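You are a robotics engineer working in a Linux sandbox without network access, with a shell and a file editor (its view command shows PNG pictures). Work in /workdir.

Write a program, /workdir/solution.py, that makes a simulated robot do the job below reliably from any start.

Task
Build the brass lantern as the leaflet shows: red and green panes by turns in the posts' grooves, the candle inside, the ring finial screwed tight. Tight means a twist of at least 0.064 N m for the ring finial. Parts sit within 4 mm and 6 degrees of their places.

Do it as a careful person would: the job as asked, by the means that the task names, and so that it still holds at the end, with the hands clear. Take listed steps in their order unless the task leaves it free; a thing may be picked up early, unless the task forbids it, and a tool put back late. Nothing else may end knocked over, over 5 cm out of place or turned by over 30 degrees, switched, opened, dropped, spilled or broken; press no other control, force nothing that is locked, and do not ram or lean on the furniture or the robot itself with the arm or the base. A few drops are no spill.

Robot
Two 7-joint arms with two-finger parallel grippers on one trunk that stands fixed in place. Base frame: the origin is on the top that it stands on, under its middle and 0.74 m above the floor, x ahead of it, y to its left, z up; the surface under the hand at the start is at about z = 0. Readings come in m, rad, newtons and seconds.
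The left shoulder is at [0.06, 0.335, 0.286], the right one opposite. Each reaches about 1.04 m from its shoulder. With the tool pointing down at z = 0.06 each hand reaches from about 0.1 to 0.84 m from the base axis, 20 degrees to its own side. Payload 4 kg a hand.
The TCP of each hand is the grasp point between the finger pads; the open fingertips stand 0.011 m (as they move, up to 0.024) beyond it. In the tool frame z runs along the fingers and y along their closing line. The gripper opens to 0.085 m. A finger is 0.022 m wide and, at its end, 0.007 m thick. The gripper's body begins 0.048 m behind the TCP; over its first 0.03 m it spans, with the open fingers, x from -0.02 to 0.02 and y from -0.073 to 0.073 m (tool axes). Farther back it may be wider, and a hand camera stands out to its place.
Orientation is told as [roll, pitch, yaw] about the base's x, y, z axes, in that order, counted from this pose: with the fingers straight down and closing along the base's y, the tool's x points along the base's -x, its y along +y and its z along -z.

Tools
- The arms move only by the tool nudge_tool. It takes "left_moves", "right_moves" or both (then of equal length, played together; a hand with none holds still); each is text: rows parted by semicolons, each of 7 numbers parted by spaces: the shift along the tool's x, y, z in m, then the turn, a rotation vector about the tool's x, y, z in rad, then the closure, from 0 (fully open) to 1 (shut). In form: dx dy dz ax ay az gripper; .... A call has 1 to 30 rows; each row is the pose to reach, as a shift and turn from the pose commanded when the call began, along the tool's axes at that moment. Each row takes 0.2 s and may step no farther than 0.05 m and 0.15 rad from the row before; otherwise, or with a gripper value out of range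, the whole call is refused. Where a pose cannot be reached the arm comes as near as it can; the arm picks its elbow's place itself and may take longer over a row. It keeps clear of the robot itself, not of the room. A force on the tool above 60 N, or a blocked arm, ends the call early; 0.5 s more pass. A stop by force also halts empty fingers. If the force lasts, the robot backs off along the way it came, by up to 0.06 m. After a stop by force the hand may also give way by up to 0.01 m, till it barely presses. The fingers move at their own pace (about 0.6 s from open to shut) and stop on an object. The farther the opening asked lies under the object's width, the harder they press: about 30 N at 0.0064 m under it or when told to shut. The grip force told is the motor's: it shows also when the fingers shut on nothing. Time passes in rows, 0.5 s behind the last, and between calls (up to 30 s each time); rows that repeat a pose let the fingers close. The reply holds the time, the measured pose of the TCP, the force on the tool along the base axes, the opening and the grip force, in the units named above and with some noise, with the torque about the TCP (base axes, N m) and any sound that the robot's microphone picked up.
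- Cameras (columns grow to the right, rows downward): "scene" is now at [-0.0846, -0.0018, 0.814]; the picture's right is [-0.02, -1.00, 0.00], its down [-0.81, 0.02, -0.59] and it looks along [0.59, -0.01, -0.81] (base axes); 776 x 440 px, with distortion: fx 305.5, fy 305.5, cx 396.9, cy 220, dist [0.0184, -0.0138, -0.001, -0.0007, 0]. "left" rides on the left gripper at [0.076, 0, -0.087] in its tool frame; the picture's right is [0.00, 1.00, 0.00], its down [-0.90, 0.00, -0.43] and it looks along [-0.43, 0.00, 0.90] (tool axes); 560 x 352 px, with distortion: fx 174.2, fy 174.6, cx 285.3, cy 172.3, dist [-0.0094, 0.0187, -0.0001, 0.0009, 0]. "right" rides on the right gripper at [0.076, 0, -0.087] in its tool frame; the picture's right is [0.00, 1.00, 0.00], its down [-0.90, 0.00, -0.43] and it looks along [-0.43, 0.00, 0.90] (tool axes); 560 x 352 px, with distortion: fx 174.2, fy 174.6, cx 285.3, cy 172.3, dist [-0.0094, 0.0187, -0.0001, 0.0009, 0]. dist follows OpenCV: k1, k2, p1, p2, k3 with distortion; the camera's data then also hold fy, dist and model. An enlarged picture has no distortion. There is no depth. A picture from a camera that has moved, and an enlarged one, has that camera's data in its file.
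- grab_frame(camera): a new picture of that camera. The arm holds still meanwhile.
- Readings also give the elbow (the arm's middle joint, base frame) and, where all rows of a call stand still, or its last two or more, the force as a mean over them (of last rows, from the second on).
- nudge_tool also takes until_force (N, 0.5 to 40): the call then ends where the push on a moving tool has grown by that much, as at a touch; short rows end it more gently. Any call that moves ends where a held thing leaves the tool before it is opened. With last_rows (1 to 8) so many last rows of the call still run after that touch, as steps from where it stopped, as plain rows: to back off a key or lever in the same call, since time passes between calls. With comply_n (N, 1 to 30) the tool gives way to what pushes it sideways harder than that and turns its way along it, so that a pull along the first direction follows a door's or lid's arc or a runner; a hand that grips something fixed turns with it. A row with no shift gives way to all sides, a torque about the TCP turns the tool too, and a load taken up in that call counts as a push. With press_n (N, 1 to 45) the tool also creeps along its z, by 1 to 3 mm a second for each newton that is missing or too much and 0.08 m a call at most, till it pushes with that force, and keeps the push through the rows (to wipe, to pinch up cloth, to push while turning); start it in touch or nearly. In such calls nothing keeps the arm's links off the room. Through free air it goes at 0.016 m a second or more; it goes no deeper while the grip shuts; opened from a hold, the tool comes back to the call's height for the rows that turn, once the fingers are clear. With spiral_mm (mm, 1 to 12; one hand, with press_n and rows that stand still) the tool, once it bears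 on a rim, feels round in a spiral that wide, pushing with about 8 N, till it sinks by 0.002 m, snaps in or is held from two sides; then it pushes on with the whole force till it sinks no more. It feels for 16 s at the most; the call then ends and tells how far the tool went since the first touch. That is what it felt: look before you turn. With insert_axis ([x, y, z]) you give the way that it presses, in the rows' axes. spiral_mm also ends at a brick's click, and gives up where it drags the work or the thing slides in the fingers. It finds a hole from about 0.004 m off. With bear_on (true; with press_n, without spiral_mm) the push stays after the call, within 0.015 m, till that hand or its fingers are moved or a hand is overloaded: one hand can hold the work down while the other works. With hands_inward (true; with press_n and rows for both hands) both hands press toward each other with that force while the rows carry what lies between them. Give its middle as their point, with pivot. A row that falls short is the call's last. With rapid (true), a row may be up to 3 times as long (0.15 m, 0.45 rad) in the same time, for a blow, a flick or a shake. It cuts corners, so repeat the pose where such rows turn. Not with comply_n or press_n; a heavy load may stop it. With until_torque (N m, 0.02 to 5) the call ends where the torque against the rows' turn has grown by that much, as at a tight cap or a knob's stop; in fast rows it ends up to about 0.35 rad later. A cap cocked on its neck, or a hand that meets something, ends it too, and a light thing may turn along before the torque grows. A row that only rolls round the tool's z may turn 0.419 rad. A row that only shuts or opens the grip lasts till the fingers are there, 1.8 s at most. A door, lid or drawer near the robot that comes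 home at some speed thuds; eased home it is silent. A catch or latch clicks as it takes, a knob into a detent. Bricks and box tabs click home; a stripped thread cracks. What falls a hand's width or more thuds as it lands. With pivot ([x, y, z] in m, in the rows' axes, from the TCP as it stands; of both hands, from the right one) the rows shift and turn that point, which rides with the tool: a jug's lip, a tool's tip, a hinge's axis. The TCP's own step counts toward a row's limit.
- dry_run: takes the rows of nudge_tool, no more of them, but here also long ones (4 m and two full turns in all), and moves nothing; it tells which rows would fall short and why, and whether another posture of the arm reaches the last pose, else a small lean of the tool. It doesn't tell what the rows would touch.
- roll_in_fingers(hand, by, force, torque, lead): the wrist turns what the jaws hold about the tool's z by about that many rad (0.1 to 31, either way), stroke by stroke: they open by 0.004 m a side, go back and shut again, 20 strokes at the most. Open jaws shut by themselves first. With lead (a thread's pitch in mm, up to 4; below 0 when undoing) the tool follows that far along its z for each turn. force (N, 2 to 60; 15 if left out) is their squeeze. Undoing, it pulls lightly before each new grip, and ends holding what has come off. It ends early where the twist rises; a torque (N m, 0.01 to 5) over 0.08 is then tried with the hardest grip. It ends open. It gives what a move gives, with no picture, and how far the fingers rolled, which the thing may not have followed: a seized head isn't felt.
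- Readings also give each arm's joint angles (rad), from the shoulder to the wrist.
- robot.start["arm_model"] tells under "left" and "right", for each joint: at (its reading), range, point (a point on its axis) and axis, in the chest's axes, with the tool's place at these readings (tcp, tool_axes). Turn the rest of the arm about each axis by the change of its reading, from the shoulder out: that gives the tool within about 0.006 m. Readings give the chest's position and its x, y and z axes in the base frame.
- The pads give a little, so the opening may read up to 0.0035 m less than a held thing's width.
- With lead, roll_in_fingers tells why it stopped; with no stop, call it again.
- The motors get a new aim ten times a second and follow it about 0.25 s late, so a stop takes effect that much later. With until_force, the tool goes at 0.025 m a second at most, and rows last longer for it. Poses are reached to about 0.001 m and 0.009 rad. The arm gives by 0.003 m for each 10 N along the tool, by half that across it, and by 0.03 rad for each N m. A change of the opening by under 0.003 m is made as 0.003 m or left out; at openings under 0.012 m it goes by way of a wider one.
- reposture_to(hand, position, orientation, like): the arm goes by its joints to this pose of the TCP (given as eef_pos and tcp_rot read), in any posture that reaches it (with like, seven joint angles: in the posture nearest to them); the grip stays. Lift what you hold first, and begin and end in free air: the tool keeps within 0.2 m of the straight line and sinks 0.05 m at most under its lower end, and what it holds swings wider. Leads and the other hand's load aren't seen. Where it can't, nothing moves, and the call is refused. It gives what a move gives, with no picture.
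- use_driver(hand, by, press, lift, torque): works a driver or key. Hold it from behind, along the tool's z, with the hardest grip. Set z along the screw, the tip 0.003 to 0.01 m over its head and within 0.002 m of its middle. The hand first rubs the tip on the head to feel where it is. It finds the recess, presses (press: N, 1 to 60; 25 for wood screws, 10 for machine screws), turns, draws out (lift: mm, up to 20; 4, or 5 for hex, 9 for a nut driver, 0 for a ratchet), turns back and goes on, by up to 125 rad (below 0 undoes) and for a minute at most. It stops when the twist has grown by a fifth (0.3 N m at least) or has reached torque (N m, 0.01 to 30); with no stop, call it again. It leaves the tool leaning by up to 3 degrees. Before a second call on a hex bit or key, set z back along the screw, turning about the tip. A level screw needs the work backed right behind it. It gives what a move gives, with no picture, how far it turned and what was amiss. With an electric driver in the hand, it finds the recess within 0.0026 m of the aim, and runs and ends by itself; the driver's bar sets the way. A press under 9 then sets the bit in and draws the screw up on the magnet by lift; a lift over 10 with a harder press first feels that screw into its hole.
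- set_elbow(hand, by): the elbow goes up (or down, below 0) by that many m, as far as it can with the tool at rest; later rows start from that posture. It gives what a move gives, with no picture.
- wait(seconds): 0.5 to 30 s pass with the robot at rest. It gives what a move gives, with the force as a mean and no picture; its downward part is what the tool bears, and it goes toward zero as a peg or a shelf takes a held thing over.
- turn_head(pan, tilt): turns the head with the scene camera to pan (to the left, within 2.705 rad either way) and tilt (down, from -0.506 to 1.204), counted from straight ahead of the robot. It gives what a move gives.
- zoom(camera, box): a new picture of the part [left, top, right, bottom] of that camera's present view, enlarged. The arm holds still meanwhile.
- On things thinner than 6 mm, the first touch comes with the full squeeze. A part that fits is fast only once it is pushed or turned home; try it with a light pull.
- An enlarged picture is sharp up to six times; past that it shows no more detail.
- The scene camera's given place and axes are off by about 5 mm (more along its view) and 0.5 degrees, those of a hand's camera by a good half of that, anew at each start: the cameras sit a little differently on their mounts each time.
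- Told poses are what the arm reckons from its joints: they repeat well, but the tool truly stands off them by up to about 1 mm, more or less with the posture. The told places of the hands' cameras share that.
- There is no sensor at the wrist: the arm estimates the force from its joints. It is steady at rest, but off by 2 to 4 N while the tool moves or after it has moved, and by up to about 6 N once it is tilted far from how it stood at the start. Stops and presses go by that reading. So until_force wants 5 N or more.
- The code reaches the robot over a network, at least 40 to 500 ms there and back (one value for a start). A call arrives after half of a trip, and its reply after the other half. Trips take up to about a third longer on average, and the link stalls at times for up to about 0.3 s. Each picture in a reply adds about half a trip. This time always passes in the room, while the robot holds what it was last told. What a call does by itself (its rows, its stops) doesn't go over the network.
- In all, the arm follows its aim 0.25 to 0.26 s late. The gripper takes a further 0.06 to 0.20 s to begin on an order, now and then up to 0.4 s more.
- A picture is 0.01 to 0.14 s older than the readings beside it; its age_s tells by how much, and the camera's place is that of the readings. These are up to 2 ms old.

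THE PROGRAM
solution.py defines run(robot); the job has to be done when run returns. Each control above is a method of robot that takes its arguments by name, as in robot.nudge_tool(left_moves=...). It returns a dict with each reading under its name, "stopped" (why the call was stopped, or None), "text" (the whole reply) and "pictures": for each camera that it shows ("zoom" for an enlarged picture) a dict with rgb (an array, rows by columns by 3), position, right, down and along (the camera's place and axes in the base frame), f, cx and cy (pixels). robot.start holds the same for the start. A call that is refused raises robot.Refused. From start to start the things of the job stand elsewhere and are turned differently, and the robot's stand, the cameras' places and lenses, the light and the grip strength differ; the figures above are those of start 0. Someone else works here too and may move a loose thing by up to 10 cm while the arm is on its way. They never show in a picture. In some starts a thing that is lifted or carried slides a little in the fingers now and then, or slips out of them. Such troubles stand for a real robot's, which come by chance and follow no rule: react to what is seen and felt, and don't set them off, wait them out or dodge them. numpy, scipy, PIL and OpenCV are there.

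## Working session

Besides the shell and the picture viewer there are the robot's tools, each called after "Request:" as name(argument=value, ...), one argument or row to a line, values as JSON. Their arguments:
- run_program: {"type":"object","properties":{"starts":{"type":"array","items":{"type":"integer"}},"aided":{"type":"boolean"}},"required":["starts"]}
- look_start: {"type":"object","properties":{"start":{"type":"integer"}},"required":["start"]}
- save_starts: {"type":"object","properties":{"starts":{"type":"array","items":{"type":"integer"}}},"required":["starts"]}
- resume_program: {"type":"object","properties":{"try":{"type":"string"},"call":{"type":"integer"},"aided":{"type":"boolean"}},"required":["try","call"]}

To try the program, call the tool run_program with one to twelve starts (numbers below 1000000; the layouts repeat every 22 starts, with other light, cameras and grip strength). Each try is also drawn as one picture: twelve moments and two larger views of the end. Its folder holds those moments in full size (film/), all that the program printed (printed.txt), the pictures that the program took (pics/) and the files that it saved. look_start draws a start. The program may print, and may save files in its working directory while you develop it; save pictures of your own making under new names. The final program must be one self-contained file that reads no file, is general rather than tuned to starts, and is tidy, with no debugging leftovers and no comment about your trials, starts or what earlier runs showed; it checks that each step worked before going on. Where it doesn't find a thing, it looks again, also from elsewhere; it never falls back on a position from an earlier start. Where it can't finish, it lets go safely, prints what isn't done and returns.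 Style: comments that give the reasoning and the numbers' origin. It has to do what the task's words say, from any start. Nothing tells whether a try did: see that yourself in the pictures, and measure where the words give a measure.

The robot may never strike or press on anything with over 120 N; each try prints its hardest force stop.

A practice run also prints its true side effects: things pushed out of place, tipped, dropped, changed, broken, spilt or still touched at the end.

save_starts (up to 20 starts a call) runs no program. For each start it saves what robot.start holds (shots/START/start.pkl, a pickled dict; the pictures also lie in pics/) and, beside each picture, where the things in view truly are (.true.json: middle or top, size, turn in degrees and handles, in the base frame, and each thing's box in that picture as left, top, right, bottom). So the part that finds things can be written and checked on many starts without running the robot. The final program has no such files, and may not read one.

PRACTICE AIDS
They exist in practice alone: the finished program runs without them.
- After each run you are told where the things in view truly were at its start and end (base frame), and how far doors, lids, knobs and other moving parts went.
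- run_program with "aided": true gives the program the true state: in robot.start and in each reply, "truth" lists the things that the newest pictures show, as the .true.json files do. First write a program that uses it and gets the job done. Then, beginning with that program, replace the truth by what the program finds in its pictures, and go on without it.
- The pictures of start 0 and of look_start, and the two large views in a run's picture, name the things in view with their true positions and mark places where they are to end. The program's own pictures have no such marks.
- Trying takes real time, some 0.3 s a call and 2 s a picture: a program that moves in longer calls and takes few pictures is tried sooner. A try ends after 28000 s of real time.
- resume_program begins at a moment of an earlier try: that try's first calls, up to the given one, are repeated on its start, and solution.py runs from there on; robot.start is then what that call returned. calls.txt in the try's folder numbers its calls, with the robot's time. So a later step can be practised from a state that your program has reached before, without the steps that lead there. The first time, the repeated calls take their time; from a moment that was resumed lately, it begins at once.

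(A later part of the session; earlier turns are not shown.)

```bash
cd /workdir; sed -n 521,998p dev/src/e_job.py
```

```text
                yield 0, T, grasp, part.width, None
            # Held there, the camera hangs 2 cm over the posts, and the tool points at the other hand.
            for height, angle, heading in product((0.022, 0.035, 0.048), (60, 75, 90), (0.5, 0.62, 0.38)):
                upright = pose((0.47, -0.08 * hand.side, 0.255 - height)) @ turn(heading * PI * hand.side)
                extra = 0.6 + 0.01 * (90 - angle) + 5 * abs(height - 0.035) + abs(heading - 0.5)
                yield extra, T, across(height, angle, PI), width, upright @ inv(side)
            if width == 0.05:
                for height, angle, spin, facing in product((0.06, 0.075), (0, 10, 20, 30, 40), (0, PI), (0, PI)):
                    yield 0.5 + 0.005 * angle, T, across(height, angle, spin), width, self.home[part] @ turn(facing)

    def rescue(self, hand, piece, place):
        """Takes up a post or pane that has fallen near that place, in the cheapest way within reach."""
        part, astray, self.astray = piece.part, self.astray, None
        fallen = self.study_fallen(hand, part, place)
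        self.astray, self.lost_at[part] = astray, apply(fallen, part.shape.middle)
        obstacles, plans = self.obstacles(hand), []
        for extra, T, grasp, width, goal in self.ways_up(hand, part, fallen):
            lean = norm(split(T @ grasp)[2])
            if lean < 0.7:  # any farther, and the hand would come down on the table
                there = self.cost(hand, goal @ grasp, width + 0.014, obstacles) if goal is not None else 0
                here = max(self.cost(hand, T @ grasp, opening, obstacles) for opening in (width, width + 0.016))
                plans.append((extra + 0.5 * lean + here + there, T, grasp, width, goal))
        for price, T, grasp, width, goal in sorted(plans, key=lambda p: p[0])[:12]:
            note("way", round(price, 2), width, show(T @ grasp), "held", show(inv(grasp)), None if goal is None else show(goal))
            if hand.reaches(T @ grasp @ lift(-0.04), *([] if goal is None else [goal @ grasp])):
                break
        else:
            raise Trouble(f"the {part.name} lies out of reach")
        self.tried.append(T @ grasp)
        hand.travel(T @ grasp @ lift(-0.04), width + 0.016)
        # It goes down until the fingertips meet what the part lies on, since a flat pane has only 3 mm to hold it by.
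        hand.feel(T @ grasp)
        self.shut(hand, part, T, width, 0.005 if part is POST_PART else 0.002)
        if goal is None:
            hand.load.source = self.home.get(part, T)
        elif goal[2, 3] > 0.1:
            hand.travel(goal @ inv(hand.load.held))
            self.hand_over(hand, piece)
        else:
            T = self.measure(hand, part, self.set_down(hand, goal, 0.035), split(goal @ part.grasps[0])[1], [])
            self.take(hand, part, T, self.choose_grasp(hand, piece, T))

    def hand_over(self, giver, piece):
        """The other hand takes the post or pane that this one holds upright."""
        part, taker = piece.part, self.left if giver is self.right else self.right
        # A post rolls in the grip, so the taker first looks which way it faces.
        T = giver.T @ giver.load.held
        taker.travel(tool(apply(T, part.shape.top) + 0.05 * UP, -PI / 2 * giver.side), part.opening)
        view = taker.look(apply(T, part.shape.corners), 0.015)
        rolls = turned(T, T[:3, 3], np.outer(np.arange(0, part.shape.period, PI / 24), UP))
        _, T = locate([view], part.shape, T, rolls, grid(0.009, 0.0015), (0.01, 0.01, 0.002, 0.03, 0.03, 10))
        self.believe(view, part, T)
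        grasp = self.choose_grasp(taker, piece, T)
        T = alike(part.shape, self.measure(taker, part, T, split(T @ grasp)[1], [view]), T)
        self.take(taker, part, T, grasp)
        taker.load.source = self.home[part]
        giver.grip(giver.width + 0.02)
        giver.go(giver.T @ lift(-0.05), lift(0.03) @ giver.T @ lift(-0.2))
        self.use(taker)

    def over_seat(self, hand, piece, held, T=None):
        """The tool's pose that has the part wait over its seat, turned the way that is easiest from T."""
        # Pane, crown and roof would hide their seats, so they wait beside them.
        above = lift(piece.part.depth + HOVER) @ self.seat_for(hand, piece)
        above = above @ pose((0, -0.016 * (piece.part in PANE_PARTS), 0))
        aside = pose((-0.085 * (piece.part in (CROWN_PART, ROOF_PART)), 0, 0))
        ways = [above @ turn(angle) @ inv(held) @ aside
                for angle in np.arange(0, 2 * PI - 0.01, piece.shape.period or PI / 6)]
        start = hand.winding(hand.T if T is None else T)[1]
        return min(ways, key=lambda U: hand.strain(U) + 0.05 * abs(hand.winding(U)[1] - start))

    def choose_grasp(self, hand, piece, T):
        """The grasp with most room at the part and least strain both there and at the seat."""
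        obstacles, grasps = self.obstacles(hand), piece.part.grasps
        here = [self.cost(hand, T @ grasp, piece.part.opening, obstacles)
                + 0.02 * abs(hand.winding(T @ grasp)[1] - hand.winding(hand.T)[1]) for grasp in grasps]
        both = {k: here[k] + hand.strain(self.over_seat(hand, piece, inv(grasps[k]), T @ grasps[k]))
                for k in np.argsort(here)[:4]}
        return grasps[min(both, key=both.get)]

    def assign(self, piece):
        """Chooses the hand and the loose piece for a place; gives both.

        The hand at work goes on while it has reach to spare. What has fallen may be in the others'
        way and comes first, unless the step has failed three times. What is in doubt comes last.
        """
        part = piece.part

        def demand(hand, score, T):
            over_part = tool(apply(T, part.shape.middle) * (1, 1, 0) + part.shape.top + 0.055 * UP, 0)
            over_seat = lift(part.depth + HOVER) @ self.base[hand] @ piece.seat @ part.grasps[0]
            fetch, put = (norm(hand.stretch(U)) for U in (over_part, over_seat))
            reach = max(fetch, put, 0.705) + 0.02 * fetch + 0.001 * (hand is not self.busy)
            if lies(T) or part.racked and askew(T):
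                reach = fetch + (1 if self.attempt > 3 else -1)
            return reach + 50 * max(CLEAR - score, 0)

        hand, k = min(product(self.hands, range(len(self.loose[part]))),
                      key=lambda c: demand(c[0], *self.loose[part][c[1]]))
        return hand, self.loose[part].pop(k)[1]

    def pick(self, piece):
        """Ends with a piece for that place hanging upright from the busy hand."""
        part = piece.part
        if all(score < CLEAR for score, _ in self.loose[part]):
            self.look_for(part)
        hand, T = self.assign(piece)
        self.astray, self.lost_at[part] = piece, apply(T, part.shape.middle)
        self.use(hand)
        if part.racked and askew(T):
            return self.rescue(hand, piece, self.lost_at[part])
        views = []
        if not part.racked:
            if lies(T):
                T = self.raise_up(hand, part, T)
            T, view = self.recognise(hand, part, T, split(T @ self.choose_grasp(hand, piece, T))[1])
            if lies(T):
                self.loose[part] = [(1, T)]
                raise Trouble(f"the {part.name} lies on its side")
            views = [view]
        T = self.measure(hand, part, T, split(T @ self.choose_grasp(hand, piece, T))[1], views)
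        self.home[part] = T
        self.take(hand, part, T, self.choose_grasp(hand, piece, T))

    # ---- putting in

    @staticmethod
    def see_held(load, view):
        """Measures the load's pose in the fingers, where it may have slid or swung about the pads."""
        shape, T, pads = load.part.shape, view.tool @ load.held, view.tool @ lift(0.014)
        fast = refine([view], shape, T, HELD_FAST, frame=pads)
        swung = turned(T, pads[:3, 3], np.outer(np.linspace(-0.15, 0.15, 13), pads[:3, 1]))
        slid = locate([view], shape, T, swung, grid((0.008, 0.012), 0.0015, pads[:3, [0, 2]].T), HELD_SLID, pads)
        for score, U in (fast, slid): D = inv(pads) @ U @ inv(T) @ pads; note("held", round(score, 2), (D[:3, 3] * 1000).round(1), np.degrees(rotation_of(D)).round(1))
        # The freer fit always gains a little by chance; it must gain more than that.
        score, T = slid if slid[0] > fast[0] + 0.06 else fast
        mark([view], shape, T)
        if score > GOOD:
            load.held = inv(view.tool) @ T

    def see(self, hand, view, piece=None, twist=0.03):
        """Measures a built piece, or else the base, anew; gives the fit's score, or None if it is hidden."""
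        shape, T = (piece.shape, self.base[hand] @ piece.T) if piece else (BASE, self.base[hand])
        others, view.blockers = view.blockers, []
        in_full = len(view.edges(shape, inv(view.T) @ T)[0])
        view.blockers = others + self.lantern(hand, piece)[piece is None:]
        score = None
        if len(view.edges(shape, inv(view.T) @ T)[0]) > np.clip(0.4 * in_full, 40, 150):
            poses = turned(T, T[:3, 3], grid((twist * bool(shape.period), 0), 0.029, (UP, UP)))
            score, U = locate([view], shape, T, poses, grid(0.0046, 0.0015), IN_SEAT if piece else ON_TABLE)
            mark([view], shape, U)
            note("see", shape.name, round(score, 2), "top", ((apply(U, shape.top) - apply(T, shape.top)) * 1000).round(1), np.degrees(rotation_of(inv(T) @ U)).round(1))
            if score > GOOD and piece:
                piece.T = inv(self.base[hand]) @ U
            elif score > GOOD:
                self.base[hand] = U
        view.blockers = others
        return score

    def seat_for(self, hand, piece):
        """The seat in the hand's reckoning, moved by as much as the tops of the pieces that form it."""
        shifts = [apply(bearer.T, bearer.shape.top) - apply(bearer.seat, bearer.shape.top) for bearer in piece.bearers]
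        return self.base[hand] @ pose(np.mean(shifts or [np.zeros(3)], 0) * (1, 1, 0)) @ piece.seat

    def hover(self, hand, piece):
        """Brings the load close over its seat and looks at both; gives the view."""
        load, aim = hand.load, self.over_seat(hand, piece, hand.load.held)
        if norm((aim - hand.T)[:2, 3]) > 0.1:
            hand.travel(aim)
        else:
            hand.go(raised(hand.T, aim), aim)
        marks = [apply(self.base[hand] @ bearer.T, bearer.shape.corners) for bearer in piece.bearers]
        marks = marks or [apply(self.base[hand], BASE.corners)]
        view = hand.look(np.vstack(marks + [apply(hand.T @ load.held, piece.shape.corners)]), 0.008)
        if piece.part not in PANE_PARTS:
            self.see_held(load, view)
        view.blockers.append((piece.shape, view.tool @ load.held))
        for bearer in piece.bearers:
            self.see(hand, view, bearer)
        if not piece.bearers and (self.see(hand, view) or 0) < GOOD:
            raise Mishap("the base is not where it was")
        view.blockers.pop()
        return view

    @staticmethod
    def feed_pane(hand, view, seat):
        """Gets a pane's foot into the two grooves; tells whether it is in.

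        The grooves leave it only 0.8 mm either way along its width, but the posts lean aside at a
        touch. So it is tilted by 12 degrees, which makes one corner 10 mm lower than the other.
        That corner goes in 2 mm short of its post and then nudges the post away, which makes
        room for the other corner.
        """
        load = hand.load
        mouth, tilt = seat @ lift(load.part.depth), np.radians(12)
        side = min((1, -1), key=lambda s: hand.strain(mouth @ pose(0.012 * UP, (0, tilt * s, 0)) @ inv(load.held)))

        def foot(along, height, angle=0.0, across=0.0):
            """The tool's pose for the pane's foot at that place, counted from between the posts' tops."""
            return mouth @ pose((along * side, across, height), (0, angle * side, 0)) @ inv(load.held)

        # Seen edge on, a slide down in the fingers looks like one along them; a touch on a post tells which.
        if not hand.feel(foot(-0.012, HOVER - 0.002), foot(-0.012, -0.012), pace=0.002):
            return False
        sunk = (mouth - hand.T @ load.held)[2, 3]
        T, pads = lift(sunk) @ view.tool @ load.held, view.tool @ lift(0.014)
        slides = grid((0.012, 0), 0.001, pads[:3, [0, 2]].T)
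        score, U = locate([view], load.part.shape, T, [T], slides, HELD_TOUCHED, pads)
        load.held = inv(view.tool) @ (U if score > GOOD else T)
        note("touched", round(sunk * 1000, 1), round(score, 2), (load.held[:3, 3] * 1000).round(1))
        mark([view], load.part.shape, U)
        # Across, a groove's mouth leaves 1.6 mm either way, and the arm strays by about 0.8.
        for across in (0, 0.0008, -0.0008):
            hand.go(raised(hand.T, foot(0, 0.012)), foot(-0.002, 0.011, tilt, across), pace=0.015)
            way = ((-0.002, 0.008, tilt), (-0.002, -0.0005, tilt), (0.0035, -0.0005, tilt), (0.0035, -0.007, 0))
            # The turns of this way make the force reading jump by over 7 N.
            if not hand.feel(*(foot(*step, across) for step in way), foot(0, -0.013), force=10):
                return True
            note("miss", across, ((inv(seat) @ hand.T @ load.held)[:3, 3] * 1000).round(1), np.degrees(tilt_of(hand.T @ load.held)).round(1))
        return False

    def insert(self, hand, piece):
        """Lowers the load into its seat by feel; after a miss it looks again, and then also feels round."""
        part, load = piece.part, hand.load
        # Halfway in, a part falls the rest of the way; the finial goes only as far as its thread.
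        home = part.depth - 0.003 if part is FINIAL_PART else min(part.depth / 2, 0.008)
        for attempt in range(5):
            view = self.hover(hand, piece)
            seat = alike(piece.shape, self.seat_for(hand, piece), view.tool @ load.held)
            if part in PANE_PARTS and not self.feed_pane(hand, view, seat):
                note("not fed", ((hand.T @ load.held - seat)[:3, 3] * 1000).round(1))
                continue
            goal = seat @ inv(load.held)
            if part in PANE_PARTS:
                hand.feel(lift(-0.008) @ goal)
            else:
                hand.go(lift(hand.T[2, 3] - goal[2, 3]) @ goal, lift(part.depth + 0.008) @ goal)
                hand.feel(lift(part.depth + 0.004) @ goal, lift(-0.008) @ goal)
                short = hand.T[2, 3] - goal[2, 3]
                if short > home and (attempt or short < part.depth - 0.001):
                    note("put first", part.name, ((hand.T - goal)[:3, 3] * 1000).round(1))
                    hand.feel_round()
                    hand.feel(lift(goal[2, 3] - 0.008 - hand.T[2, 3]) @ hand.T)
            note("put", part.name, ((hand.T - goal)[:3, 3] * 1000).round(1))
            if hand.T[2, 3] - goal[2, 3] < home:
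                piece.T = inv(self.base[hand]) @ seat
                return
        raise Mishap(f"the {part.name} does not go into its seat")

    def is_seated(self, hand, piece):
        """Looks at a piece from close above, if need be from two more sides; tells whether it is there."""
        T = self.base[hand] @ piece.T
        yaw = split(hand.T)[1]
        for extra in (0, 1, -1):
            over = hand.drawn_in(tool(apply(T, piece.shape.top) + 0.055 * UP, yaw + extra))
            if norm((over - hand.T)[:2, 3]) > 0.03:
                hand.travel(over)
            else:
                hand.go(raised(hand.T, over), over)
            if (self.see(hand, hand.look(apply(T, piece.shape.corners)), piece) or 0) > piece.part.least:
                return True
        return False

    def place(self, piece):
        """Fetches a part, seats it, lets go and checks it."""
        dump(self, piece.part)
        self.pick(piece)
        hand = self.busy
        self.insert(hand, piece)
        if piece.part is FINIAL_PART:  # two of its six turns hold it fast
            hand.roll(2)
            piece.T = piece.T @ lift(4 * PITCH)
        hand.grip(piece.part.opening)
        piece.done = self.is_seated(hand, piece)
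        if not piece.done:
            self.lost_at[piece.part] = hand.T[:3, 3]
            raise Mishap(f"the {piece.part.name} is not in its seat")
        self.astray = None
        for hand in self.hands:
            hand.skyline = max(hand.skyline, apply(piece.seat, piece.shape.top)[2])

    # ---- screwing tight

    def straddle_finial(self, hand):
        """Brings the open fingers to both sides of the finial, on the base's axis."""
        aim = tool(apply(self.base[hand] @ self.pieces[-1].seat, 0.039 * UP), hand.easiest_yaw(self.base[hand]))
        if norm((aim - hand.T)[:2, 3]) > 0.01:
            hand.travel(hand.drawn_in(lift(0.05) @ aim), FINIAL_PART.opening)
        hand.opening = FINIAL_PART.opening
        hand.go(raised(aim, hand.T))
        if hand.feel(aim, pace=0.005):
            raise Mishap("the fingers met something on their way to the finial")

    def see_top(self, hand):
        """Measures crown, roof and finial, which the screwing twists by up to 10 degrees."""
        view = hand.look(apply(self.base[hand] @ self.pieces[-3].seat, np.vstack([CROWN.corners, 0.145 * UP])), 0.003)
        for piece in self.pieces[-3:]:
            if (self.see(hand, view, piece, 0.2) or 0) < GOOD:
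                raise Mishap(f"the {piece.part.name} is not in its seat")
        note("top", " | ".join(show(piece.T) for piece in self.pieces[-3:]))
        return [inv(piece.seat) @ alike(piece.shape, piece.T, piece.seat) for piece in self.pieces[-3:]]

    def tighten(self):
        """Runs the finial down its thread, then proves the twist in a slow turn with the hardest grip."""
        hand, finial = self.busy, self.pieces[-1]
        for _ in range(6):
            self.straddle_finial(hand)
            if not hand.roll(2):
                continue
            self.straddle_finial(hand)
            self.shut(hand, FINIAL_PART, self.base[hand] @ finial.seat, FINIAL_PART.width)
            hand.load, finial.T = None, finial.seat
            # The posts give way by 8 degrees before they bear a twist.
            bears = hand.send([turn(angle) for angle in np.arange(1, 31) * 0.01], until_torque=TWIST)["stopped"]
            note("bears", bears)
            down = self.see_top(hand)[-1][2, 3] < 0.003
            hand.grip(FINIAL_PART.opening)
            if bears and down:
                self.tight = True
                return
            if bears:  # it has jammed on the way, so it is backed off
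                hand.roll(-1)
        raise Mishap("the finial does not get tight")

    def straighten(self):
        """Turns and shifts the twisted top back by the finial, which takes far less than would undo it."""
        hand = self.busy
        for attempt in range(5):
            top = self.see_top(hand)[:2]
            # The share of the 6 degrees and 4 mm allowed; the pictures tell it to about a quarter.
            off = max(max(abs(yaw_of(D)) / np.radians(6), norm(D[:2, 3]) / 0.004) for D in top)
            self.straight = off < 1
            if off < 0.45 + 0.07 * attempt or attempt == 4:
                return
            self.straddle_finial(hand)
            hand.grip(0)
            crown, roof, _ = self.see_top(hand)
            # The roof has 2 degrees of play in the crown, and has to drag the crown along.
            angle = np.clip(yaw_of(roof) + np.clip(yaw_of(crown), -0.035, 0.035), -0.22, 0.05)
            hand.go(pose(-self.base[hand][:3, :3] @ roof[:3, 3] * (1, 1, 0)) @ hand.T @ turn(angle), pace=0.001)
            self.see_top(hand)
            hand.grip(FINIAL_PART.opening)

    # ---- the whole job

    def let_go(self):
        """Puts back whatever the hands hold, and draws them back from what they were at."""
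        for hand in sorted(self.hands, key=lambda hand: bool(hand.load)):
            if hand.load:
                self.use(hand)
                part, source = hand.load.part, hand.load.source
                self.lost_at[part] = apply(self.set_down(hand, source, 0.012 + 0.023 * part.racked), part.shape.middle)
            elif hand is self.busy or abs(hand.T[1, 3]) < 0.35:
                if hand.opening < hand.width - 0.002:
                    hand.grip(min(hand.width + 0.015, OPEN))
                hand.withdraw()
                if hand is not self.busy:
                    self.park(hand)

    def inspect(self):
        """After a mishap: is the base where it was, is all still in its seat, has the part fallen into its own?"""
        hand = self.busy
        pieces = [piece for piece in self.pieces if piece.done or piece is self.astray
                  and norm((self.lost_at[piece.part] - (self.base[hand] @ piece.seat)[:3, 3])[:2]) < 0.04]
        if hand.skyline > 0.14:
            pieces = [piece for piece in pieces if piece.seat[2, 3] > 0.1]  # the crown hides and holds the rest
        hand.travel(hand.drawn_in(tool(self.base[hand][:3, 3] + (-0.06, 0, hand.skyline + 0.1), PI)), OPEN)
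        view = hand.look(apply(self.base[hand], np.vstack([BASE.corners, BASE.corners + hand.skyline * UP])))
        base_seen = (self.see(hand, view) or 0) > GOOD
        sure = [piece for piece in pieces if piece.done and (self.see(hand, view, piece) or 0) > 0.55]
        if not base_seen and not sure and hand.skyline < 0.14:
            self.follow_base()
        for piece in pieces:
            if piece not in sure:
                piece.done = self.is_seated(hand, piece)

    def recover(self):
        """Lets go, looks over the work if it may have suffered, and notes where to look for a lost post or pane."""
        self.let_go()
        if self.shaken and len(self.base) == 2:
            self.inspect()
        piece, self.astray, self.shaken = self.astray, None, False
        if piece and piece.part.racked and not piece.done:
            self.loose[piece.part].append((CLEAR, pose(self.lost_at[piece.part] * (1, 1, 0)) @ lying(0.02, 0.05)))

    def persist(self, step, *arguments):
        """Runs a step until it works, ten times at most."""
        for self.attempt in range(10):
            try:
                if self.attempt:
                    self.recover()
                return step(*arguments)
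            except (Trouble, self.robot.Refused) as trouble:
                print(f"Trouble: {trouble}.")
                note("TROUBLE", trouble)
                self.shaken |= isinstance(trouble, Mishap)
                if isinstance(trouble, Slip):
                    self.lost_at[trouble.part] = trouble.place
        raise Trouble("the same step failed ten times")

    def turn_hands(self):
        """Turns the hands so that their cameras look back over the table, which they then can see all of."""
        for hand in self.hands:
            hand.go(raised(hand.T, lift(0.36)))
            hand.read(self.robot.reposture_to(hand=hand.name, position=[0.5, 0.38 * hand.side, 0.36],
                                              orientation=[0, 0, PI], like=[0, 0.4, 0, 1.3, 0, 1.4, 0]))

    def take_stock(self, hand, x, y, parts):
        """Calibrates a hand's camera on the base, and finds the parts on that hand's side."""
        self.use(hand)
        self.calibrate(hand, self.find_base())
        self.find_parts(x, y, parts)

    def secure_finial(self):
        """The finial lies on its side and could roll off the table, so it is stood up before all else."""
        if not self.loose[FINIAL_PART]:
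            self.look_for(FINIAL_PART)
        _, T = self.loose[FINIAL_PART].pop()
        self.loose[FINIAL_PART] = [(1, self.raise_up(self.use(self.right), FINIAL_PART, T))]

    def undone(self):
        return [piece for piece in self.pieces if not piece.done]

    def place_next(self):
        """The panes' order is free, and one that keeps failing may be easier once the other colour is gone."""
        undone = self.undone()
        if self.attempt > 5 and undone and undone[0].part in PANE_PARTS:
            undone = [piece for piece in undone if piece.part in PANE_PARTS and piece.part is not undone[0].part] + undone
        for piece in undone[:1]:
            self.place(piece)

    def finish(self):
        if not self.undone() and not self.tight:
            self.tighten()
        if not self.undone():
            self.straighten()

    def leave(self):
        self.let_go()
        self.park(self.busy)

    def build(self):
        self.persist(self.turn_hands)
        self.persist(self.take_stock, self.left, 0.5, 0.26, [CROWN_PART, *PANE_PARTS])
        self.persist(self.take_stock, self.right, 0.55, -0.33,
                     [POST_PART, ROOF_PART, CANDLE_PART, CUP_PART, FINIAL_PART])
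        self.holders = [T for _, T in self.loose[POST_PART]]
        # The far sockets come first, while the left hand still has posts within its reach.
        base = self.base[self.right]
        self.pieces[2:8] = sorted(self.pieces[2:8], key=lambda post: -norm(self.right.stretch(base @ post.seat)))
        self.persist(self.secure_finial)
        self.assemble()

    def assemble(self):
        # Looking over the work after a mishap may show that an earlier piece has to be done again.
        for _ in range(2 * len(self.pieces)):
            self.persist(self.place_next if self.undone() else self.finish)
            if self.tight and not self.undone():
                return

    def report(self):
        missing = Counter(piece.part.name for piece in self.undone())
        if missing:
            return "Not done. Not in place: " + ", ".join(f"{count} x {name}" for name, count in missing.items()) + "."
        if not self.tight:
            return "Not done: the finial is not tight."
        if not self.straight:
            return "Not done: crown and roof are not straight on the posts."
        return "The lantern is built, and its finial is tight."


def run(robot):
    job = Job(robot)
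    with suppress(Trouble):
        job.build()
    with suppress(Trouble):
        job.persist(job.leave)
    print(job.report())
```

```bash
cd /workdir; cat dev/src/z_dev.py; cat dev/src/t_a.py; cat dev/mk.py
```

```text
# ---- dev hooks
import pickle, time, traceback
np.set_printoptions(precision=4, suppress=True, linewidth=200)
LOG = open("log.txt", "w"); SHOTS = []; CALLS = [0, 0.0]; JOB = []
def note(*a): print("[%d %.0f]" % tuple(CALLS), *a, file=LOG, flush=True)
def show(T): return "%s y%.1f t%.1f" % ((T[:3, 3] * 1000).round(1), np.degrees(yaw_of(T)), np.degrees(tilt_of(T)))
def mark(views, shape, T):
    for v in views: v.marks.append((shape.name, T, v.pixels(v.edges(shape, inv(v.T) @ T)[1])))
ALL = [BASE_PART, CUP_PART, CANDLE_PART, POST_PART, *PANE_PARTS, CROWN_PART, ROOF_PART, FINIAL_PART]; STATES = {}
def dump(j, what):
    L = lambda T: np.round(T, 6).tolist()
    STATES[CALLS[0]] = dict(busy=j.busy.name, base={h.name: L(T) for h, T in j.base.items()}, hands={h.name: (L(h.fix), h.opening, h.skyline) for h in j.hands},
        pieces=[(L(p.seat), L(p.T), p.done) for p in j.pieces], loose={p.name: L([T for _, T in Ts]) for p, Ts in j.loose.items()}, holders=L(j.holders),
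        home={p.name: L(T) for p, T in j.home.items()}, lost={p.name: L(y) for p, y in j.lost_at.items()})
    note("STATE", getattr(what, "name", what)); pickle.dump(STATES, open("states.pkl", "wb"))
def restore(robot, s):
    j = Job(robot); A = np.array; P = {p.name: p for p in ALL}; j.busy = getattr(j, s["busy"])
    j.base = {getattr(j, n): A(T) for n, T in s["base"].items()}; j.holders = list(A(s["holders"]))
    for n, (fix, o, l) in s["hands"].items(): h = getattr(j, n); h.fix, h.opening, h.skyline = A(fix), o, l
    for h in j.hands:
        r, t = h.pairs[0]; c = (t - r)[:3, 3] - t[:3, :3] @ (0.0001, -0.0311, -0.1121); c[2] = 0
        h.pairs.append((turn(PI) @ r, pose(c) @ turn(PI) @ pose(-c) @ t)); h.relate(h.lens)
    old = list(j.pieces)
    for k, (seat, T, done) in enumerate(s["pieces"]):
        p = j.pieces[k] = min(old, key=lambda p: norm(p.seat - A(seat))); p.T, p.done = A(T), done
    j.loose = {P[n]: [(0.7, T) for T in A(Ts)] for n, Ts in s["loose"].items()}
    j.home = {P[n]: A(T) for n, T in s["home"].items()}; j.lost_at = {P[n]: A(y) if np.ndim(y) else A([0.5, y, 0]) for n, y in s["lost"].items()}
    return j
_look = Hand.look
def look(self, *a, **k):
    v = _look(self, *a, **k); v.marks = []
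    SHOTS.append(dict(rgb=v.rgb, f=v.f, cx=v.centre[0], cy=v.centre[1], position=v.told[:3, 3], right=v.told[:3, 0], down=v.told[:3, 1],
                      along=v.told[:3, 2], fix=self.fix, tool=v.tool, width=self.width, hand=self.name, marks=v.marks, call=CALLS[0]))
    return v
Hand.look = look
class Spy:
    def __init__(s, robot): s.robot = robot; s.start = robot.start; s.Refused = robot.Refused
    def __getattr__(s, name):
        def call(**k):
            r = getattr(s.robot, name)(**k); CALLS[0] += 1; CALLS[1] = r.get("clock", CALLS[1])
            h = "left" if "left_moves" in k or k.get("hand") == "left" else "right"
            odd = [x for x in r if x.split("_")[0] not in ("left", "right") and "joints allow" not in x and "stopped" not in x and x not in ("stopped", "text", "clock", "pictures", "truth", "chest position", "chest axes", "head pan, tilt")]
            if name not in ("zoom", "grab_frame", "dry_run"):
                note("   .", name[:5], h[0], np.array(r[h + "_eef_pos"]), "F", r[h + "_ft_force"], "M", r[h + "_ft_torque"], "w", r[h + "_grip_width"], "q7", r[h + "_joint angles"][6],
                     (r["stopped"] or "")[:90], {x: r[x] for x in odd} or "")
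            if name in ("roll_in_fingers", "dry_run") or "spiral_mm" in k or "press_n" in k: note("   T", [l for l in r["text"].split("\n") if l.split("_")[0] not in ("left", "right") and not l.startswith(("chest", "head", "clock"))])
            return r
        return call
_run = run
def run(robot):
    t = time.time()
    try: _run(Spy(robot))
    except Exception: note(traceback.format_exc()); print(traceback.format_exc()[-90:])
    pickle.dump(SHOTS, open("shots.pkl", "wb")); note("end real", round(time.time() - t), "cpu", round(time.process_time()))
_feed = Job.feed_pane
def feed(hand, view, seat, attempt):
    load = hand.load
    def foot(along, height, tilt=0.0, across=0.0):
        return seat @ pose((along, across, load.part.depth + height), (0, tilt, 0)) @ inv(load.held)
    def where():
        D = inv(seat) @ hand.T @ load.held
        return "%s %s" % ((D[:3, 3] * 1000).round(1), np.degrees(rotation_of(D)).round(1))
    side = min((1, -1), key=lambda side: hand.strain(foot(0, 0.012, 0.21 * side)))
    if not hand.feel(foot(-0.012 * side, HOVER - 0.002), foot(-0.012 * side, -0.012), pace=0.002): return False
    sunk = seat[2, 3] + load.part.depth - (hand.T @ load.held)[2, 3]
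    T, pads = lift(sunk) @ view.tool @ load.held, view.tool @ lift(0.014)
    score, U = locate([view], load.part.shape, T, [T], grid((0.012, 0), 0.001, pads[:3, [0, 2]].T), HELD_TOUCHED, pads)
    load.held = inv(view.tool) @ (U if score > GOOD else T); tilt = 0.21 * side
    for across in (0, 0.0012, -0.0012, 0.0024, -0.0024, 0):
        hand.go(lift(max(foot(0, 0.012)[2, 3] - hand.T[2, 3], 0)) @ hand.T, foot(-0.002 * side, 0.011, tilt, across), pace=0.015)
        pre = where()
        hit = hand.feel(foot(-0.002 * side, 0.008, tilt, across), foot(-0.002 * side, -0.0005, tilt, across),
                        foot(0.004 * side, -0.0005, tilt, across), foot(0.004 * side, -0.007, 0, across), foot(0, -0.013))
        note("FEED side", side, "across", across * 1000, "HIT" if hit else "ok ", "pre", pre, "end", where())
        if hit: hand.look(apply(seat, [(-0.03, 0, 0.104), (0.03, 0, 0.104)]), 0.004)
    return not hit
Job.feed_pane = staticmethod(feed)
def run(robot):
    j = restore(robot, S6)
    for _ in range(4): j.place_next()
# mk.py extra.py name=run:call ... → writes dev/src/t_gen.py with the states as literals
import sys,pickle
out=''
for a in sys.argv[2:]:
    n,r=a.split('='); r,c=r.split(':'); out+=f"{n} = {pickle.load(open(f'/workdir/runs/{r}/states.pkl','rb'))[int(c)]!r}\n"
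open('/workdir/dev/src/t_gen.py','w').write(out+open('/workdir/dev/src/'+sys.argv[1]).read())
```

```bash
cd /workdir; cat dev/src/c_vision.py; cat dev/src/b_shapes.py
```

```text
# ------------------------------------------------------------------------------------ seeing

class View:
    """An enlarged picture (these have no distortion) with its camera's pose."""

    BINS = 8  # directions of edges that the search tells apart

    def __init__(self, picture, fix=np.eye(4)):
        self.rgb, self.f = picture["rgb"], picture["f"]
        self.centre = np.array([picture["cx"], picture["cy"]])
        self.size = np.array(self.rgb.shape[1::-1])
        axes = np.array([picture["right"], picture["down"], picture["along"]]).T
        self.told = pose(picture["position"], Rotation.from_matrix(axes).as_rotvec())
        self.T = self.told @ fix
        self.blockers = []  # (shape, pose) of what may stand before the thing looked for
        self.cache = {}

    def pixels(self, points):
        """Where points in the camera's frame show."""
        return self.centre + self.f * points[..., :2] / np.maximum(points[..., 2:], 1e-3)

    def project(self, points):
        return self.pixels(apply(inv(self.T), points))

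    def shows(self, pixels):
        return ((pixels > 3) & (pixels < self.size - 4)).all(-1)

    def sample(self, image, pixels):
        u, v = np.moveaxis(np.clip(pixels + 0.5, 0, self.size - 1).astype(int), -1, 0)
        return image[v, u] * self.shows(pixels)

    def gradients(self, blur):
        """Of each colour, relative to the brightness there, so that shade does not matter.

        Differences of hue count double: they part brass from wood, and shadows have none.
        """
        if blur not in self.cache:
            image = self.rgb.astype(np.float32)
            light = cv2.GaussianBlur(image.mean(2), (0, 0), 3 * blur)[..., None] + 40
            image = cv2.GaussianBlur(image, (0, 0), blur)
            image = 2 * image - image.mean(2, keepdims=True)
            self.cache[blur] = [cv2.Sobel(image, -1, k, 1 - k, scale=blur / 8) / light for k in (1, 0)]
        return self.cache[blur]

    @staticmethod
    def contrast(gx, gy, normals):
        """The square of the gradient across an edge, less what runs along it."""
        nx, ny = normals[..., :1], normals[..., 1:]
        across, along = ((gx * nx + gy * ny) ** 2).sum(-1), ((gy * nx - gx * ny) ** 2).sum(-1)
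        return np.maximum(across - 2 * along, 0)

    @staticmethod
    def belief(contrast):
        """0 to 1; wood grain stays well under a gradient of 0.08, true edges lie over it."""
        return contrast / (contrast + 0.08 ** 2)

    def edge_maps(self, spread):
        """For each direction, how well an edge shows within `spread` pixels."""
        if ("edges", spread) not in self.cache:
            gx, gy = self.gradients(1 if spread < 5 else 2)
            disc = cv2.getStructuringElement(cv2.MORPH_ELLIPSE, (spread | 1, spread | 1))
            maps = []
            for angle in np.arange(self.BINS) * PI / self.BINS:
                normal = np.array([np.cos(angle), np.sin(angle)], np.float32)
                edges = cv2.dilate(self.belief(self.contrast(gx, gy, normal)), disc)
                maps.append(cv2.GaussianBlur(edges, (0, 0), 0.3 * spread))
            self.cache["edges", spread] = np.array(maps)
        return self.cache["edges", spread]

    def paint(self, colour):
        """0 to 1 for each pixel: has it that colour? The picture's median, wood, sets the balance."""
        if colour not in self.cache:
            r, g, b = np.log(cv2.GaussianBlur(self.rgb.astype(np.float32), (0, 0), 0.8) + 6).transpose(2, 0, 1)
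            wood = max(np.median((r + g) / 2 - b), 0.2)
            yellow, red, light = (r + g) / 2 - b - wood, r - g - np.median(r - g), g - np.median(g)
            shades = {"brass": yellow / 0.4 - 0.5, "red": red / 0.3 - 0.5, "green": -red / 0.25 - 0.6,
                      "wax": np.minimum(-yellow / wood / 0.3 - 1.3, light / 0.3 + 1)}
            self.cache.update({name: np.clip(shade, 0, 1) for name, shade in shades.items()})
        return self.cache[colour]

    def count_glare(self, colour):
        """A pane that lies flat may mirror a lamp; what is white then counts as nearly its colour."""
        if colour in PANES:
            self.paint(colour)[(self.paint("wax") == 1) & (self.rgb.min(2) > 200)] = 0.7

    def ignore(self, shape, T):
        """Wipes a known thing's colour out, so that it is not taken for another. Brass may pass for red."""
        outline = cv2.convexHull(self.project(apply(T, shape.corners)).round().astype(np.int32))
        for colour in ("brass", "red", "wax") if shape.colour == "brass" else (shape.colour,):
            cv2.fillConvexPoly(self.paint(colour), outline, 0)

    def tint(self, colour):
        """For each pixel, how much of the colour there is within 3 pixels of it."""
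        return cv2.dilate(self.paint(colour), np.ones((7, 7)))

    def edges(self, shape, T):
        """The edge points in sight of a shape posed at T in the camera's frame.

        Gives their numbers, their places in that frame and their normals in the picture.
        """
        eye = inv(T)[:3, 3]
        own = shape.outline(eye)
        points = apply(T, own)
        pixels = self.pixels(points)
        run = self.pixels(points + 1e-4 * shape.tangents @ T[:3, :3].T) - pixels
        # An edge seen nearly end on (under a quarter of its length) has no direction to speak of.
        seen = (points[:, 2] > 0.02) & self.shows(pixels) & (norm(run, axis=1) * points[:, 2] > 0.25e-4 * self.f)
        seen[seen] = ~shape.hides(own[seen], eye)
        for other, place in self.blockers:
            to_other = inv(place) @ self.T
            seen[seen] = ~other.hides(apply(to_other, points[seen]), to_other[:3, 3])
        return np.flatnonzero(seen), points[seen], unit(run[seen])[:, ::-1] * (-1, 1)


def match(view, shape, T, shifts, grain, coloured):
    """How well the shape fits the picture at T moved by each of the shifts, to within `grain`."""
    to_camera = inv(view.T)
    middle = shifts.mean(0)
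    seen_at = to_camera @ pose(middle) @ T
    _, points, normals = view.edges(shape, seen_at)
    if len(points) < 12:
        return np.full(len(shifts), np.nan)
    every = len(points) // 150 + 1
    points, normals = points[::every], normals[::every]
    scale = view.f / np.median(points[:, 2])
    pixels = view.pixels(points + ((shifts - middle) @ to_camera[:3, :3].T)[:, None])
    u, v = np.moveaxis(np.clip(pixels + 0.5, 0, view.size - 1).astype(int), -1, 0)
    bins = np.round(np.arctan2(normals[:, 1], normals[:, 0]) / PI * view.BINS).astype(int) % view.BINS
    score = view.edge_maps(max(2, round(grain * scale)))[bins, v, u].mean(1)
    if coloured:
        # The colour should lie just inside the outline and not just outside it.
        beside = np.vstack([normals, -normals]) * 1.2 * grain * scale
        far = 2 * np.vstack([points, points])
        far[:, :2] += beside * far[:, 2:] / view.f
        inside = shape.hides(apply(inv(seen_at), far), inv(seen_at)[:3, 3])
        paint = view.sample(view.paint(shape.colour), np.hstack([pixels, pixels]) + beside)
        # A thing seen edge on has next to no inside; then its colour on the outline counts instead.
        on_outline = view.sample(view.paint(shape.colour), pixels).mean(1)
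        within = (paint[:, inside].sum(1) + 10 * on_outline) / (inside.sum() + 10)
        score = (score + within - paint[:, ~inside].sum(1) / max((~inside).sum(), 1)) / 2
    return score


def search(views, shape, poses, shifts, grain, count=4, coloured=False):
    """The best few distinct poses, as (score, pose), among all the poses with all the shifts."""
    found, tints = [], [(view, view.tint(shape.colour)) for view in views if coloured]
    for T in poses:
        live = shifts
        for (view, tint), (count_of_marks, least) in product(tints, ((3, 0.2), (15, 0.5))):
            marks = apply(T, shape.points[::len(shape.points) // count_of_marks])
            live = live[view.sample(tint, view.project(marks + live[:, None])).mean(1) > least]
        # Which edges are in sight is worked out anew for each square of 6 cm.
        squares = np.round(live / 0.06) @ (1, 100, 10000)
        for square in np.unique(squares):
            near = live[squares == square]
            scores = np.nan_to_num([match(view, shape, T, near, grain, coloured) for view in views]).mean(0)
            found += [(scores[k], pose(near[k]) @ T) for k in np.argsort(-scores)[:6]]
    best = []
    for score, T in sorted(found, key=lambda f: -f[0]):
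        if all(mismatch(shape, T, other) > 2 * grain for _, other in best):
            best.append((score, T))
            if len(best) == count:
                break
    return best


def alike(shape, T, like):
    """Of the poses that leave the shape where T has it, the one turned most like `like`."""
    between = inv(T) @ like
    angle = np.arctan2(between[1, 0] - between[0, 1], between[0, 0] + between[1, 1])
    return T @ turn(angle - wrap(angle, shape.period) if shape.period else angle)


def mismatch(shape, A, B):
    """How far the farthest corner of the shape moves between two poses."""
    return norm(apply(alike(shape, A, B), shape.corners) - apply(B, shape.corners), axis=1).max()


def fit(views, shape, model, sigma, widths, x=None):
    """Draws the shape's edges onto the pictures' edges; gives the unknowns and a score of 0 to 1.

    model(x, view) is the shape's pose in that camera's frame, sigma how far each unknown may be
    from 0. Each edge point is pulled by all edges across it, weighted by a bell whose width (mm)
    shrinks step by step, so that no single wrong edge decides.
    """
    sigma = np.array(sigma, float)
    x = np.zeros(len(sigma)) if x is None else x
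    score = 0.0
    for width in widths:
        slopes, offsets, beliefs = [], [], []
        for view in views:
            numbers, points, normals = view.edges(shape, model(x, view))
            if len(numbers) < 6:
                continue
            pixels = view.pixels(points)
            bell = max(width * MM * view.f / np.median(points[:, 2]), 0.9)
            moved = [model(x + 1e-3 * step, view) for step in np.diag(sigma)]
            slopes.append(np.column_stack([
                ((view.pixels(apply(T, shape.outline(inv(T)[:3, 3])[numbers])) - pixels) * normals).sum(1)
                for T in moved]) * 1e3 / bell)
            across = np.linspace(-3, 3, 25)
            u, v = np.moveaxis(pixels[:, None] + bell * across[:, None] * normals[:, None], -1, 0).astype("f")
            gx, gy = (cv2.remap(g, u, v, cv2.INTER_LINEAR)
                      for g in view.gradients(max(1, 2 ** round(np.log2(bell / 4)))))
            g = np.sqrt(view.contrast(gx, gy, normals[:, None]))
            before, here, after = g[:, :-2], g[:, 1:-1], g[:, 2:]
            apex = 0.5 * (before - after) / np.minimum(before - 2 * here + after, -1e-9)
            offsets.append(across[1:-1] + np.clip(apex, -0.5, 0.5) * (across[1] - across[0]))
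            beliefs.append(((here > before) & (here >= after)) * view.belief(here ** 2))
        if not slopes:
            return x, 0.0
        slopes, offsets, beliefs = np.vstack(slopes), np.vstack(offsets), np.vstack(beliefs)
        step = np.zeros(len(x))
        for _ in range(8):
            pull = beliefs * np.exp(-0.5 * (offsets - (slopes @ step)[:, None]) ** 2)
            support = pull.sum(1)
            pull /= (support + 0.15)[:, None]  # 0.15 stands for "this edge does not show"
            pull *= min(1, 40 / len(pull))  # neighbours err alike, so all count as 40 at most
            step = np.linalg.solve(slopes.T @ (slopes * pull.sum(1)[:, None]) + np.eye(len(x)),
                                   slopes.T @ (pull * offsets).sum(1) - x / sigma)
        x = x + step * sigma
        score = np.minimum(support, 1).mean()
    return x, score


def refine(views, shape, T, sigma, widths=(1, 0.7, 0.5, 0.4, 0.3), frame=None, start=None):
    """Fits a pose near T; sigma holds three shifts and three turns, along and about the frame's axes."""
    frame = pose(T[:3, 3]) if frame is None else frame
    inner = inv(frame) @ T
    cameras = {view: inv(view.T) @ frame for view in views}
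    x = None
    if start is not None:
        moved = inv(frame) @ start @ inv(inner)
        x = np.r_[moved[:3, 3], rotation_of(moved)]
    x, score = fit(views, shape, lambda x, view: cameras[view] @ pose(x[:3], x[3:]) @ inner, sigma, widths, x)
    return score, frame @ pose(x[:3], x[3:]) @ inner


def locate(views, shape, T, poses, shifts, sigma, frame=None):
    """Searches close pictures round T to 1.5 mm, fits the best few finds and gives the best one."""
    fits = [refine(views, shape, T, sigma, frame=frame, start=alike(shape, find, T))
            for _, find in search(views, shape, poses, shifts, 0.0015)]
    return max(fits, key=lambda f: f[0])


# ------------------------------------------------------------------------------------ shapes

def ring(radius, z, corners=16):
    a = np.arange(corners) * 2 * PI / corners
    return np.column_stack([radius * np.cos(a), radius * np.sin(a), np.full(corners, z)])


def hexagon(apothem, z):
    return ring(apothem / np.cos(PI / 6), z, 6)


def rectangle(half_x, half_y, z, x=0.0):
    return np.array([[x + half_x, half_y, z], [x - half_x, half_y, z],
                     [x - half_x, -half_y, z], [x + half_x, -half_y, z]], float)


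def level(outline, z):
    return np.column_stack([outline, np.full(len(outline), z)])


class Shape:
    """Points along a thing's edges, and convex solids that tell which of them are hidden.

    It is drawn in mm. An edge point with a bulge lies on the axis of a round surface of that
    radius and stands for the surface's outline, wherever that is seen from.
    """

    def __init__(self, name="", colour="brass", step=2.0, period=2 * PI):
        self.name, self.colour, self.step = name, colour, step
        self.period = period  # the least turn about z that leaves it alike; 0 for round things
        self.points, self.tangents = np.zeros((0, 3)), np.zeros((0, 3))
        self.bulges, self.solids, self.corners = np.zeros(0), [], np.zeros((0, 3))

    def add(self, points, tangents, bulge=0.0):
        self.points = np.vstack([self.points, points * MM])
        self.tangents = np.vstack([self.tangents, unit(np.broadcast_to(tangents, points.shape))])
        self.bulges = np.r_[self.bulges, np.full(len(points), bulge * MM)]

    def lines(self, starts, ends, bulge=0.0, step=None):
        for a, b in zip(np.array(starts, float), np.array(ends, float)):
            n = max(1, round(norm(b - a) / (step or self.step)))
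            self.add(a + np.outer(np.arange(n) + 0.5, b - a) / n, b - a, bulge)

    def loops(self, *outlines, step=None):
        for outline in outlines:
            self.lines(outline, np.roll(outline, -1, 0), step=step)

    def circle(self, radius, z):
        points = ring(radius, z, round(2 * PI * radius / self.step))
        self.add(points, np.cross(UP, points))

    def barrel(self, radius, bottom, top):
        for side in (-radius, radius):
            self.lines([(0, 0, bottom)], [(0, 0, top)], side)

    def solid(self, outlines, hole=None):
        def faces(rings):
            return np.unique(ConvexHull(np.vstack(rings) * MM).equations.round(7), axis=0)
        self.solids.append((faces(outlines), faces(hole) if hole else None))
        self.corners = np.vstack([self.corners, np.vstack(outlines) * MM])

    @property
    def middle(self):
        return (self.corners.min(0) + self.corners.max(0)) / 2

    @property
    def top(self):
        return UP * self.corners[:, 2].max()

    def outline(self, eye):
        """The edge points as they lie for an eye at that place."""
        if not self.bulges.any():
            return self.points
        side = np.cross(self.tangents, eye - self.points)
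        distance = norm(side, axis=1, keepdims=True) + 1e-9
        side, bulges = side / distance, self.bulges[:, None]
        k = np.clip(bulges / distance, -0.99, 0.99)
        return self.points + bulges * (side * np.sqrt(1 - k * k) + np.cross(side, self.tangents) * k)

    def hides(self, points, eye):
        """Which of the points have one of the solids between them and the eye."""
        length = norm(eye - points, axis=1)
        rays = (eye - points) / length[:, None]

        def span(faces, grow):
            slope = rays @ faces[:, :3].T
            slope[np.abs(slope) < 1e-9] = 1e-9
            t = (grow - points @ faces[:, :3].T - faces[:, 3]) / slope
            return (np.where(slope < 0, t, 0).max(1, initial=0),
                    np.minimum(np.where(slope > 0, t, np.inf).min(1), length))

        hidden = np.zeros(len(points), bool)
        for faces, hole in self.solids:
            # Solids shrink by 0.1 mm so as not to hide their own edges.
            enter, leave = span(faces, -1e-4)
            hit = leave > enter
            if hole is not None and hit.any():
                hole_enter, hole_leave = span(hole, 1e-4)
                hit &= (hole_enter > enter) | (hole_leave < leave)
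            hidden |= hit
        return hidden

    def clearance(self, points):
        """About how near the nearest of the points comes to the solids; below 0 inside one."""
        return min((points @ faces[:, :3].T + faces[:, 3]).max(1).min() for faces, _ in self.solids)


# The parts' sizes were measured in close pictures, to about 0.3 mm. Each stands on its origin.

def draw_base():
    s = Shape("base", period=SIXTH)
    s.loops(hexagon(71.15, 7.6), hexagon(67.05, 12))
    s.solid([hexagon(71.15, 2), hexagon(71.15, 7.6), hexagon(67.05, 12)])
    s.solid([hexagon(57.95, 12), hexagon(57.95, 25.8)], [hexagon(49.45, 0), hexagon(49.45, 40)])
    for k in range(6):
        corner, side = turn(k * SIXTH), turn((k + 0.5) * SIXTH)
        mouth, outside = ([apply(corner, rectangle(half, half, z, 62)) for z in heights]
                          for half, heights in ((5.6, (0, 26, 40)), (8.17, (12, 26))))
        s.loops(mouth[1])
        s.lines(outside[1][[1, 3, 3]], outside[1][[0, 2, 0]])
        s.solid(outside, mouth)
        for apothem in (57.95, 49.45):
            s.lines(apply(side, [(apothem, -20, 26)]), apply(side, [(apothem, 20, 26)]))
    s.circle(18.95, 20)
    s.circle(16.6, 20)
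    s.solid([ring(18.95, 12), ring(18.95, 20)], [ring(16.9, 0), ring(16.9, 40)])
    return s


def draw_cup():
    s = Shape("cup", step=1.5, period=0)
    s.circle(15, 28.3)
    s.circle(12.1, 28.3)
    s.circle(15, 0.5)
    s.barrel(15, 1, 28)
    s.solid([ring(15, 0), ring(15, 28.3)])
    return s


def draw_candle():
    s = Shape("candle", "wax", step=1.5, period=0)
    s.circle(10.5, 61.5)
    s.circle(10.5, 0)
    s.barrel(10.5, 0, 61.5)
    s.solid([ring(10.5, 0), ring(10.5, 61.5)])
    for side in (-0.8, 0.8):  # the wick has many points, as it alone tells the top from the foot
        s.lines([(0, 0, 62.5)], [(0, 0, 67)], side, step=0.25)
    return s


def draw_post():
    """The flat back faces +x, the two grooves lie 60 degrees to either side of -x."""
    s = Shape("post")
    half = np.array([(6.45, 2.05), (1.5, 6.8), (-1.65, 12.2), (-2.55, 11.5), (0.55, 6.25),
                     (-5.75, 2.75), (-8.7, 8.0), (-9.6, 7.4), (-6.75, 2.2)])
    section = np.vstack([half, half[::-1] * (1, -1)])
    s.loops(level(section, 117), step=0.8)
    s.loops(level(section, 13), rectangle(4.5, 4.5, 1), step=1.5)
    s.lines(rectangle(4.5, 4.5, 1), rectangle(4.5, 4.5, 13))
    upright = section[[0, 2, 7, 10, 15, 17]]
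    s.lines(level(upright, 13), level(upright, 117), step=5)
    for piece in ([0, 1, 4, 5, 8, 9, 12, 13, 16, 17], [1, 2, 3, 4], [5, 6, 7, 8],
                  [9, 10, 11, 12], [13, 14, 15, 16]):
        s.solid([level(section[piece], 13), level(section[piece], 117)])
    s.solid([rectangle(4.5, 4.5, 0), rectangle(4.5, 4.5, 13)])
    return s


def draw_pane(colour, close):
    """It is 50 wide along x, 3 thick and 100 tall, with its corners cut by 2.

    Close over it the camera sees it edge on. Then only the short edges at its corners tell
    where it is along its width, so they get many points.
    """
    s = Shape(colour + " pane", colour, period=PI)
    plates = [rectangle(half, 1.5, z) for half, z in ((23, 0), (25, 2), (25, 98), (23, 100))]
    s.loops(plates[0], plates[3], step=1.5)
    for below, above in zip(plates, plates[1:]):
        s.lines(below, above, step=4)
    if close:
        for plate in (plates[1], plates[3]):
            ends = plate * (1, 0.6, 1)
            s.lines(ends[[0, 1]], ends[[3, 2]], step=0.06)
    s.solid(plates)
    return s


def draw_crown():
    s = Shape("crown", step=3, period=SIXTH)
    s.loops(hexagon(65.5, 0), hexagon(64.7, 14), hexagon(40, 14), hexagon(40, 27.3),
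            hexagon(38, 27.3), hexagon(30, 14))
    s.solid([hexagon(65.5, 0), hexagon(64.7, 14)], [hexagon(30, -5), hexagon(30, 40)])
    s.solid([hexagon(40, 14), hexagon(40, 27.3)], [hexagon(38, -5), hexagon(38, 40)])
    return s


def draw_roof():
    s = Shape("roof", period=SIXTH)
    slopes = [hexagon(41, 26), hexagon(38, 36), hexagon(12, 57.5)]
    knob = [hexagon(11.1, 57.5), hexagon(11.1, 74)]
    s.loops(*slopes, knob[1])
    s.lines(slopes[1], slopes[2])
    s.lines(*knob)
    s.solid([hexagon(41, 14)] + slopes)
    s.solid(knob)
    s.solid([hexagon(36, 0), hexagon(36, 14)])
    s.solid([ring(3, 74), ring(3, 86)])
    return s


def draw_finial(with_ring):
    """The ring helps to spot it; the body alone is round and simpler to measure."""
    s = Shape("finial", step=1, period=PI * with_ring)
    s.circle(8.9, 0)
    s.barrel(8.9, 0, 11)
    s.circle(13.9, 14)
    s.circle(13.9, 26)
    s.barrel(13.9, 14, 26)
    s.solid([ring(8.9, 0), ring(8.9, 11)])
    s.solid([ring(8.9, 11), ring(13.9, 14), ring(13.9, 26), ring(6, 32)])
    if with_ring:
        hoop = ring(1, 0, 48)[:, [2, 0, 1]]
        for side in (-1.85, 1.85):
            s.add(10.8 * hoop + (0, 0, 41), np.cross((1, 0, 0), hoop), side)
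        s.solid([ring(12.6, x)[:, [2, 0, 1]] + (0, 0, 41) for x in (-0.1, 0.1)],
                [ring(9, x)[:, [2, 0, 1]] + (0, 0, 41) for x in (-1, 1)])
    return s


def draw_holder():
    """What a post leaves behind on the tray, from the post's origin."""
    s = Shape("holder")
    s.solid([rectangle(8.5, 8.5, z) for z in (0, 13)])
    return s


def draw_top(name, colour, outline, period):
    """Only the top of a thing, for things whose sides are too faint to find them by."""
    s = Shape(name, colour, period=period)
    s.loops(outline)
    s.solid([outline, outline - UP])
    return s


def finger_reach(opening):
    """How far the fingertips stand beyond the TCP: 11 mm when open, 24 mm when shut."""
    return 0.024 - 0.013 * (opening / 0.085) ** 2


@cache
def draw_fingers(opening_mm):
    """In the tool's frame: the pads and the links behind them."""
    s = Shape()
    tip, inner = finger_reach(opening_mm * MM) / MM, opening_mm / 2
    for side in (-1, 1):
        s.solid([rectangle(11, 3.5, z) + (0, side * (inner + 3.5), 0) for z in (tip - 38, tip)])
        s.solid([rectangle(14, half, z) + (0, side * (inner + 4 + half), 0)
                 for half, z in ((4, tip - 30), (14, -48))])
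    return s


def draw_wrist():
    """In the tool's frame: the gripper's body, the camera and the arm up to the wrist joint."""
    s = Shape()
    s.solid([rectangle(20, 73, z) for z in (-78, -48)])
    s.solid([ring(48, z) for z in (-350, -78)])
    s.solid([rectangle(33, 28, z, 73) for z in (-125, -70)])
    return s


BASE, CUP, CANDLE, POST = draw_base(), draw_cup(), draw_candle(), draw_post()
CROWN, ROOF, FINIAL = draw_crown(), draw_roof(), draw_finial(False)
HOLDER, WRIST = draw_holder(), draw_wrist()
PANES = {colour: draw_pane(colour, True) for colour in ("red", "green")}
```

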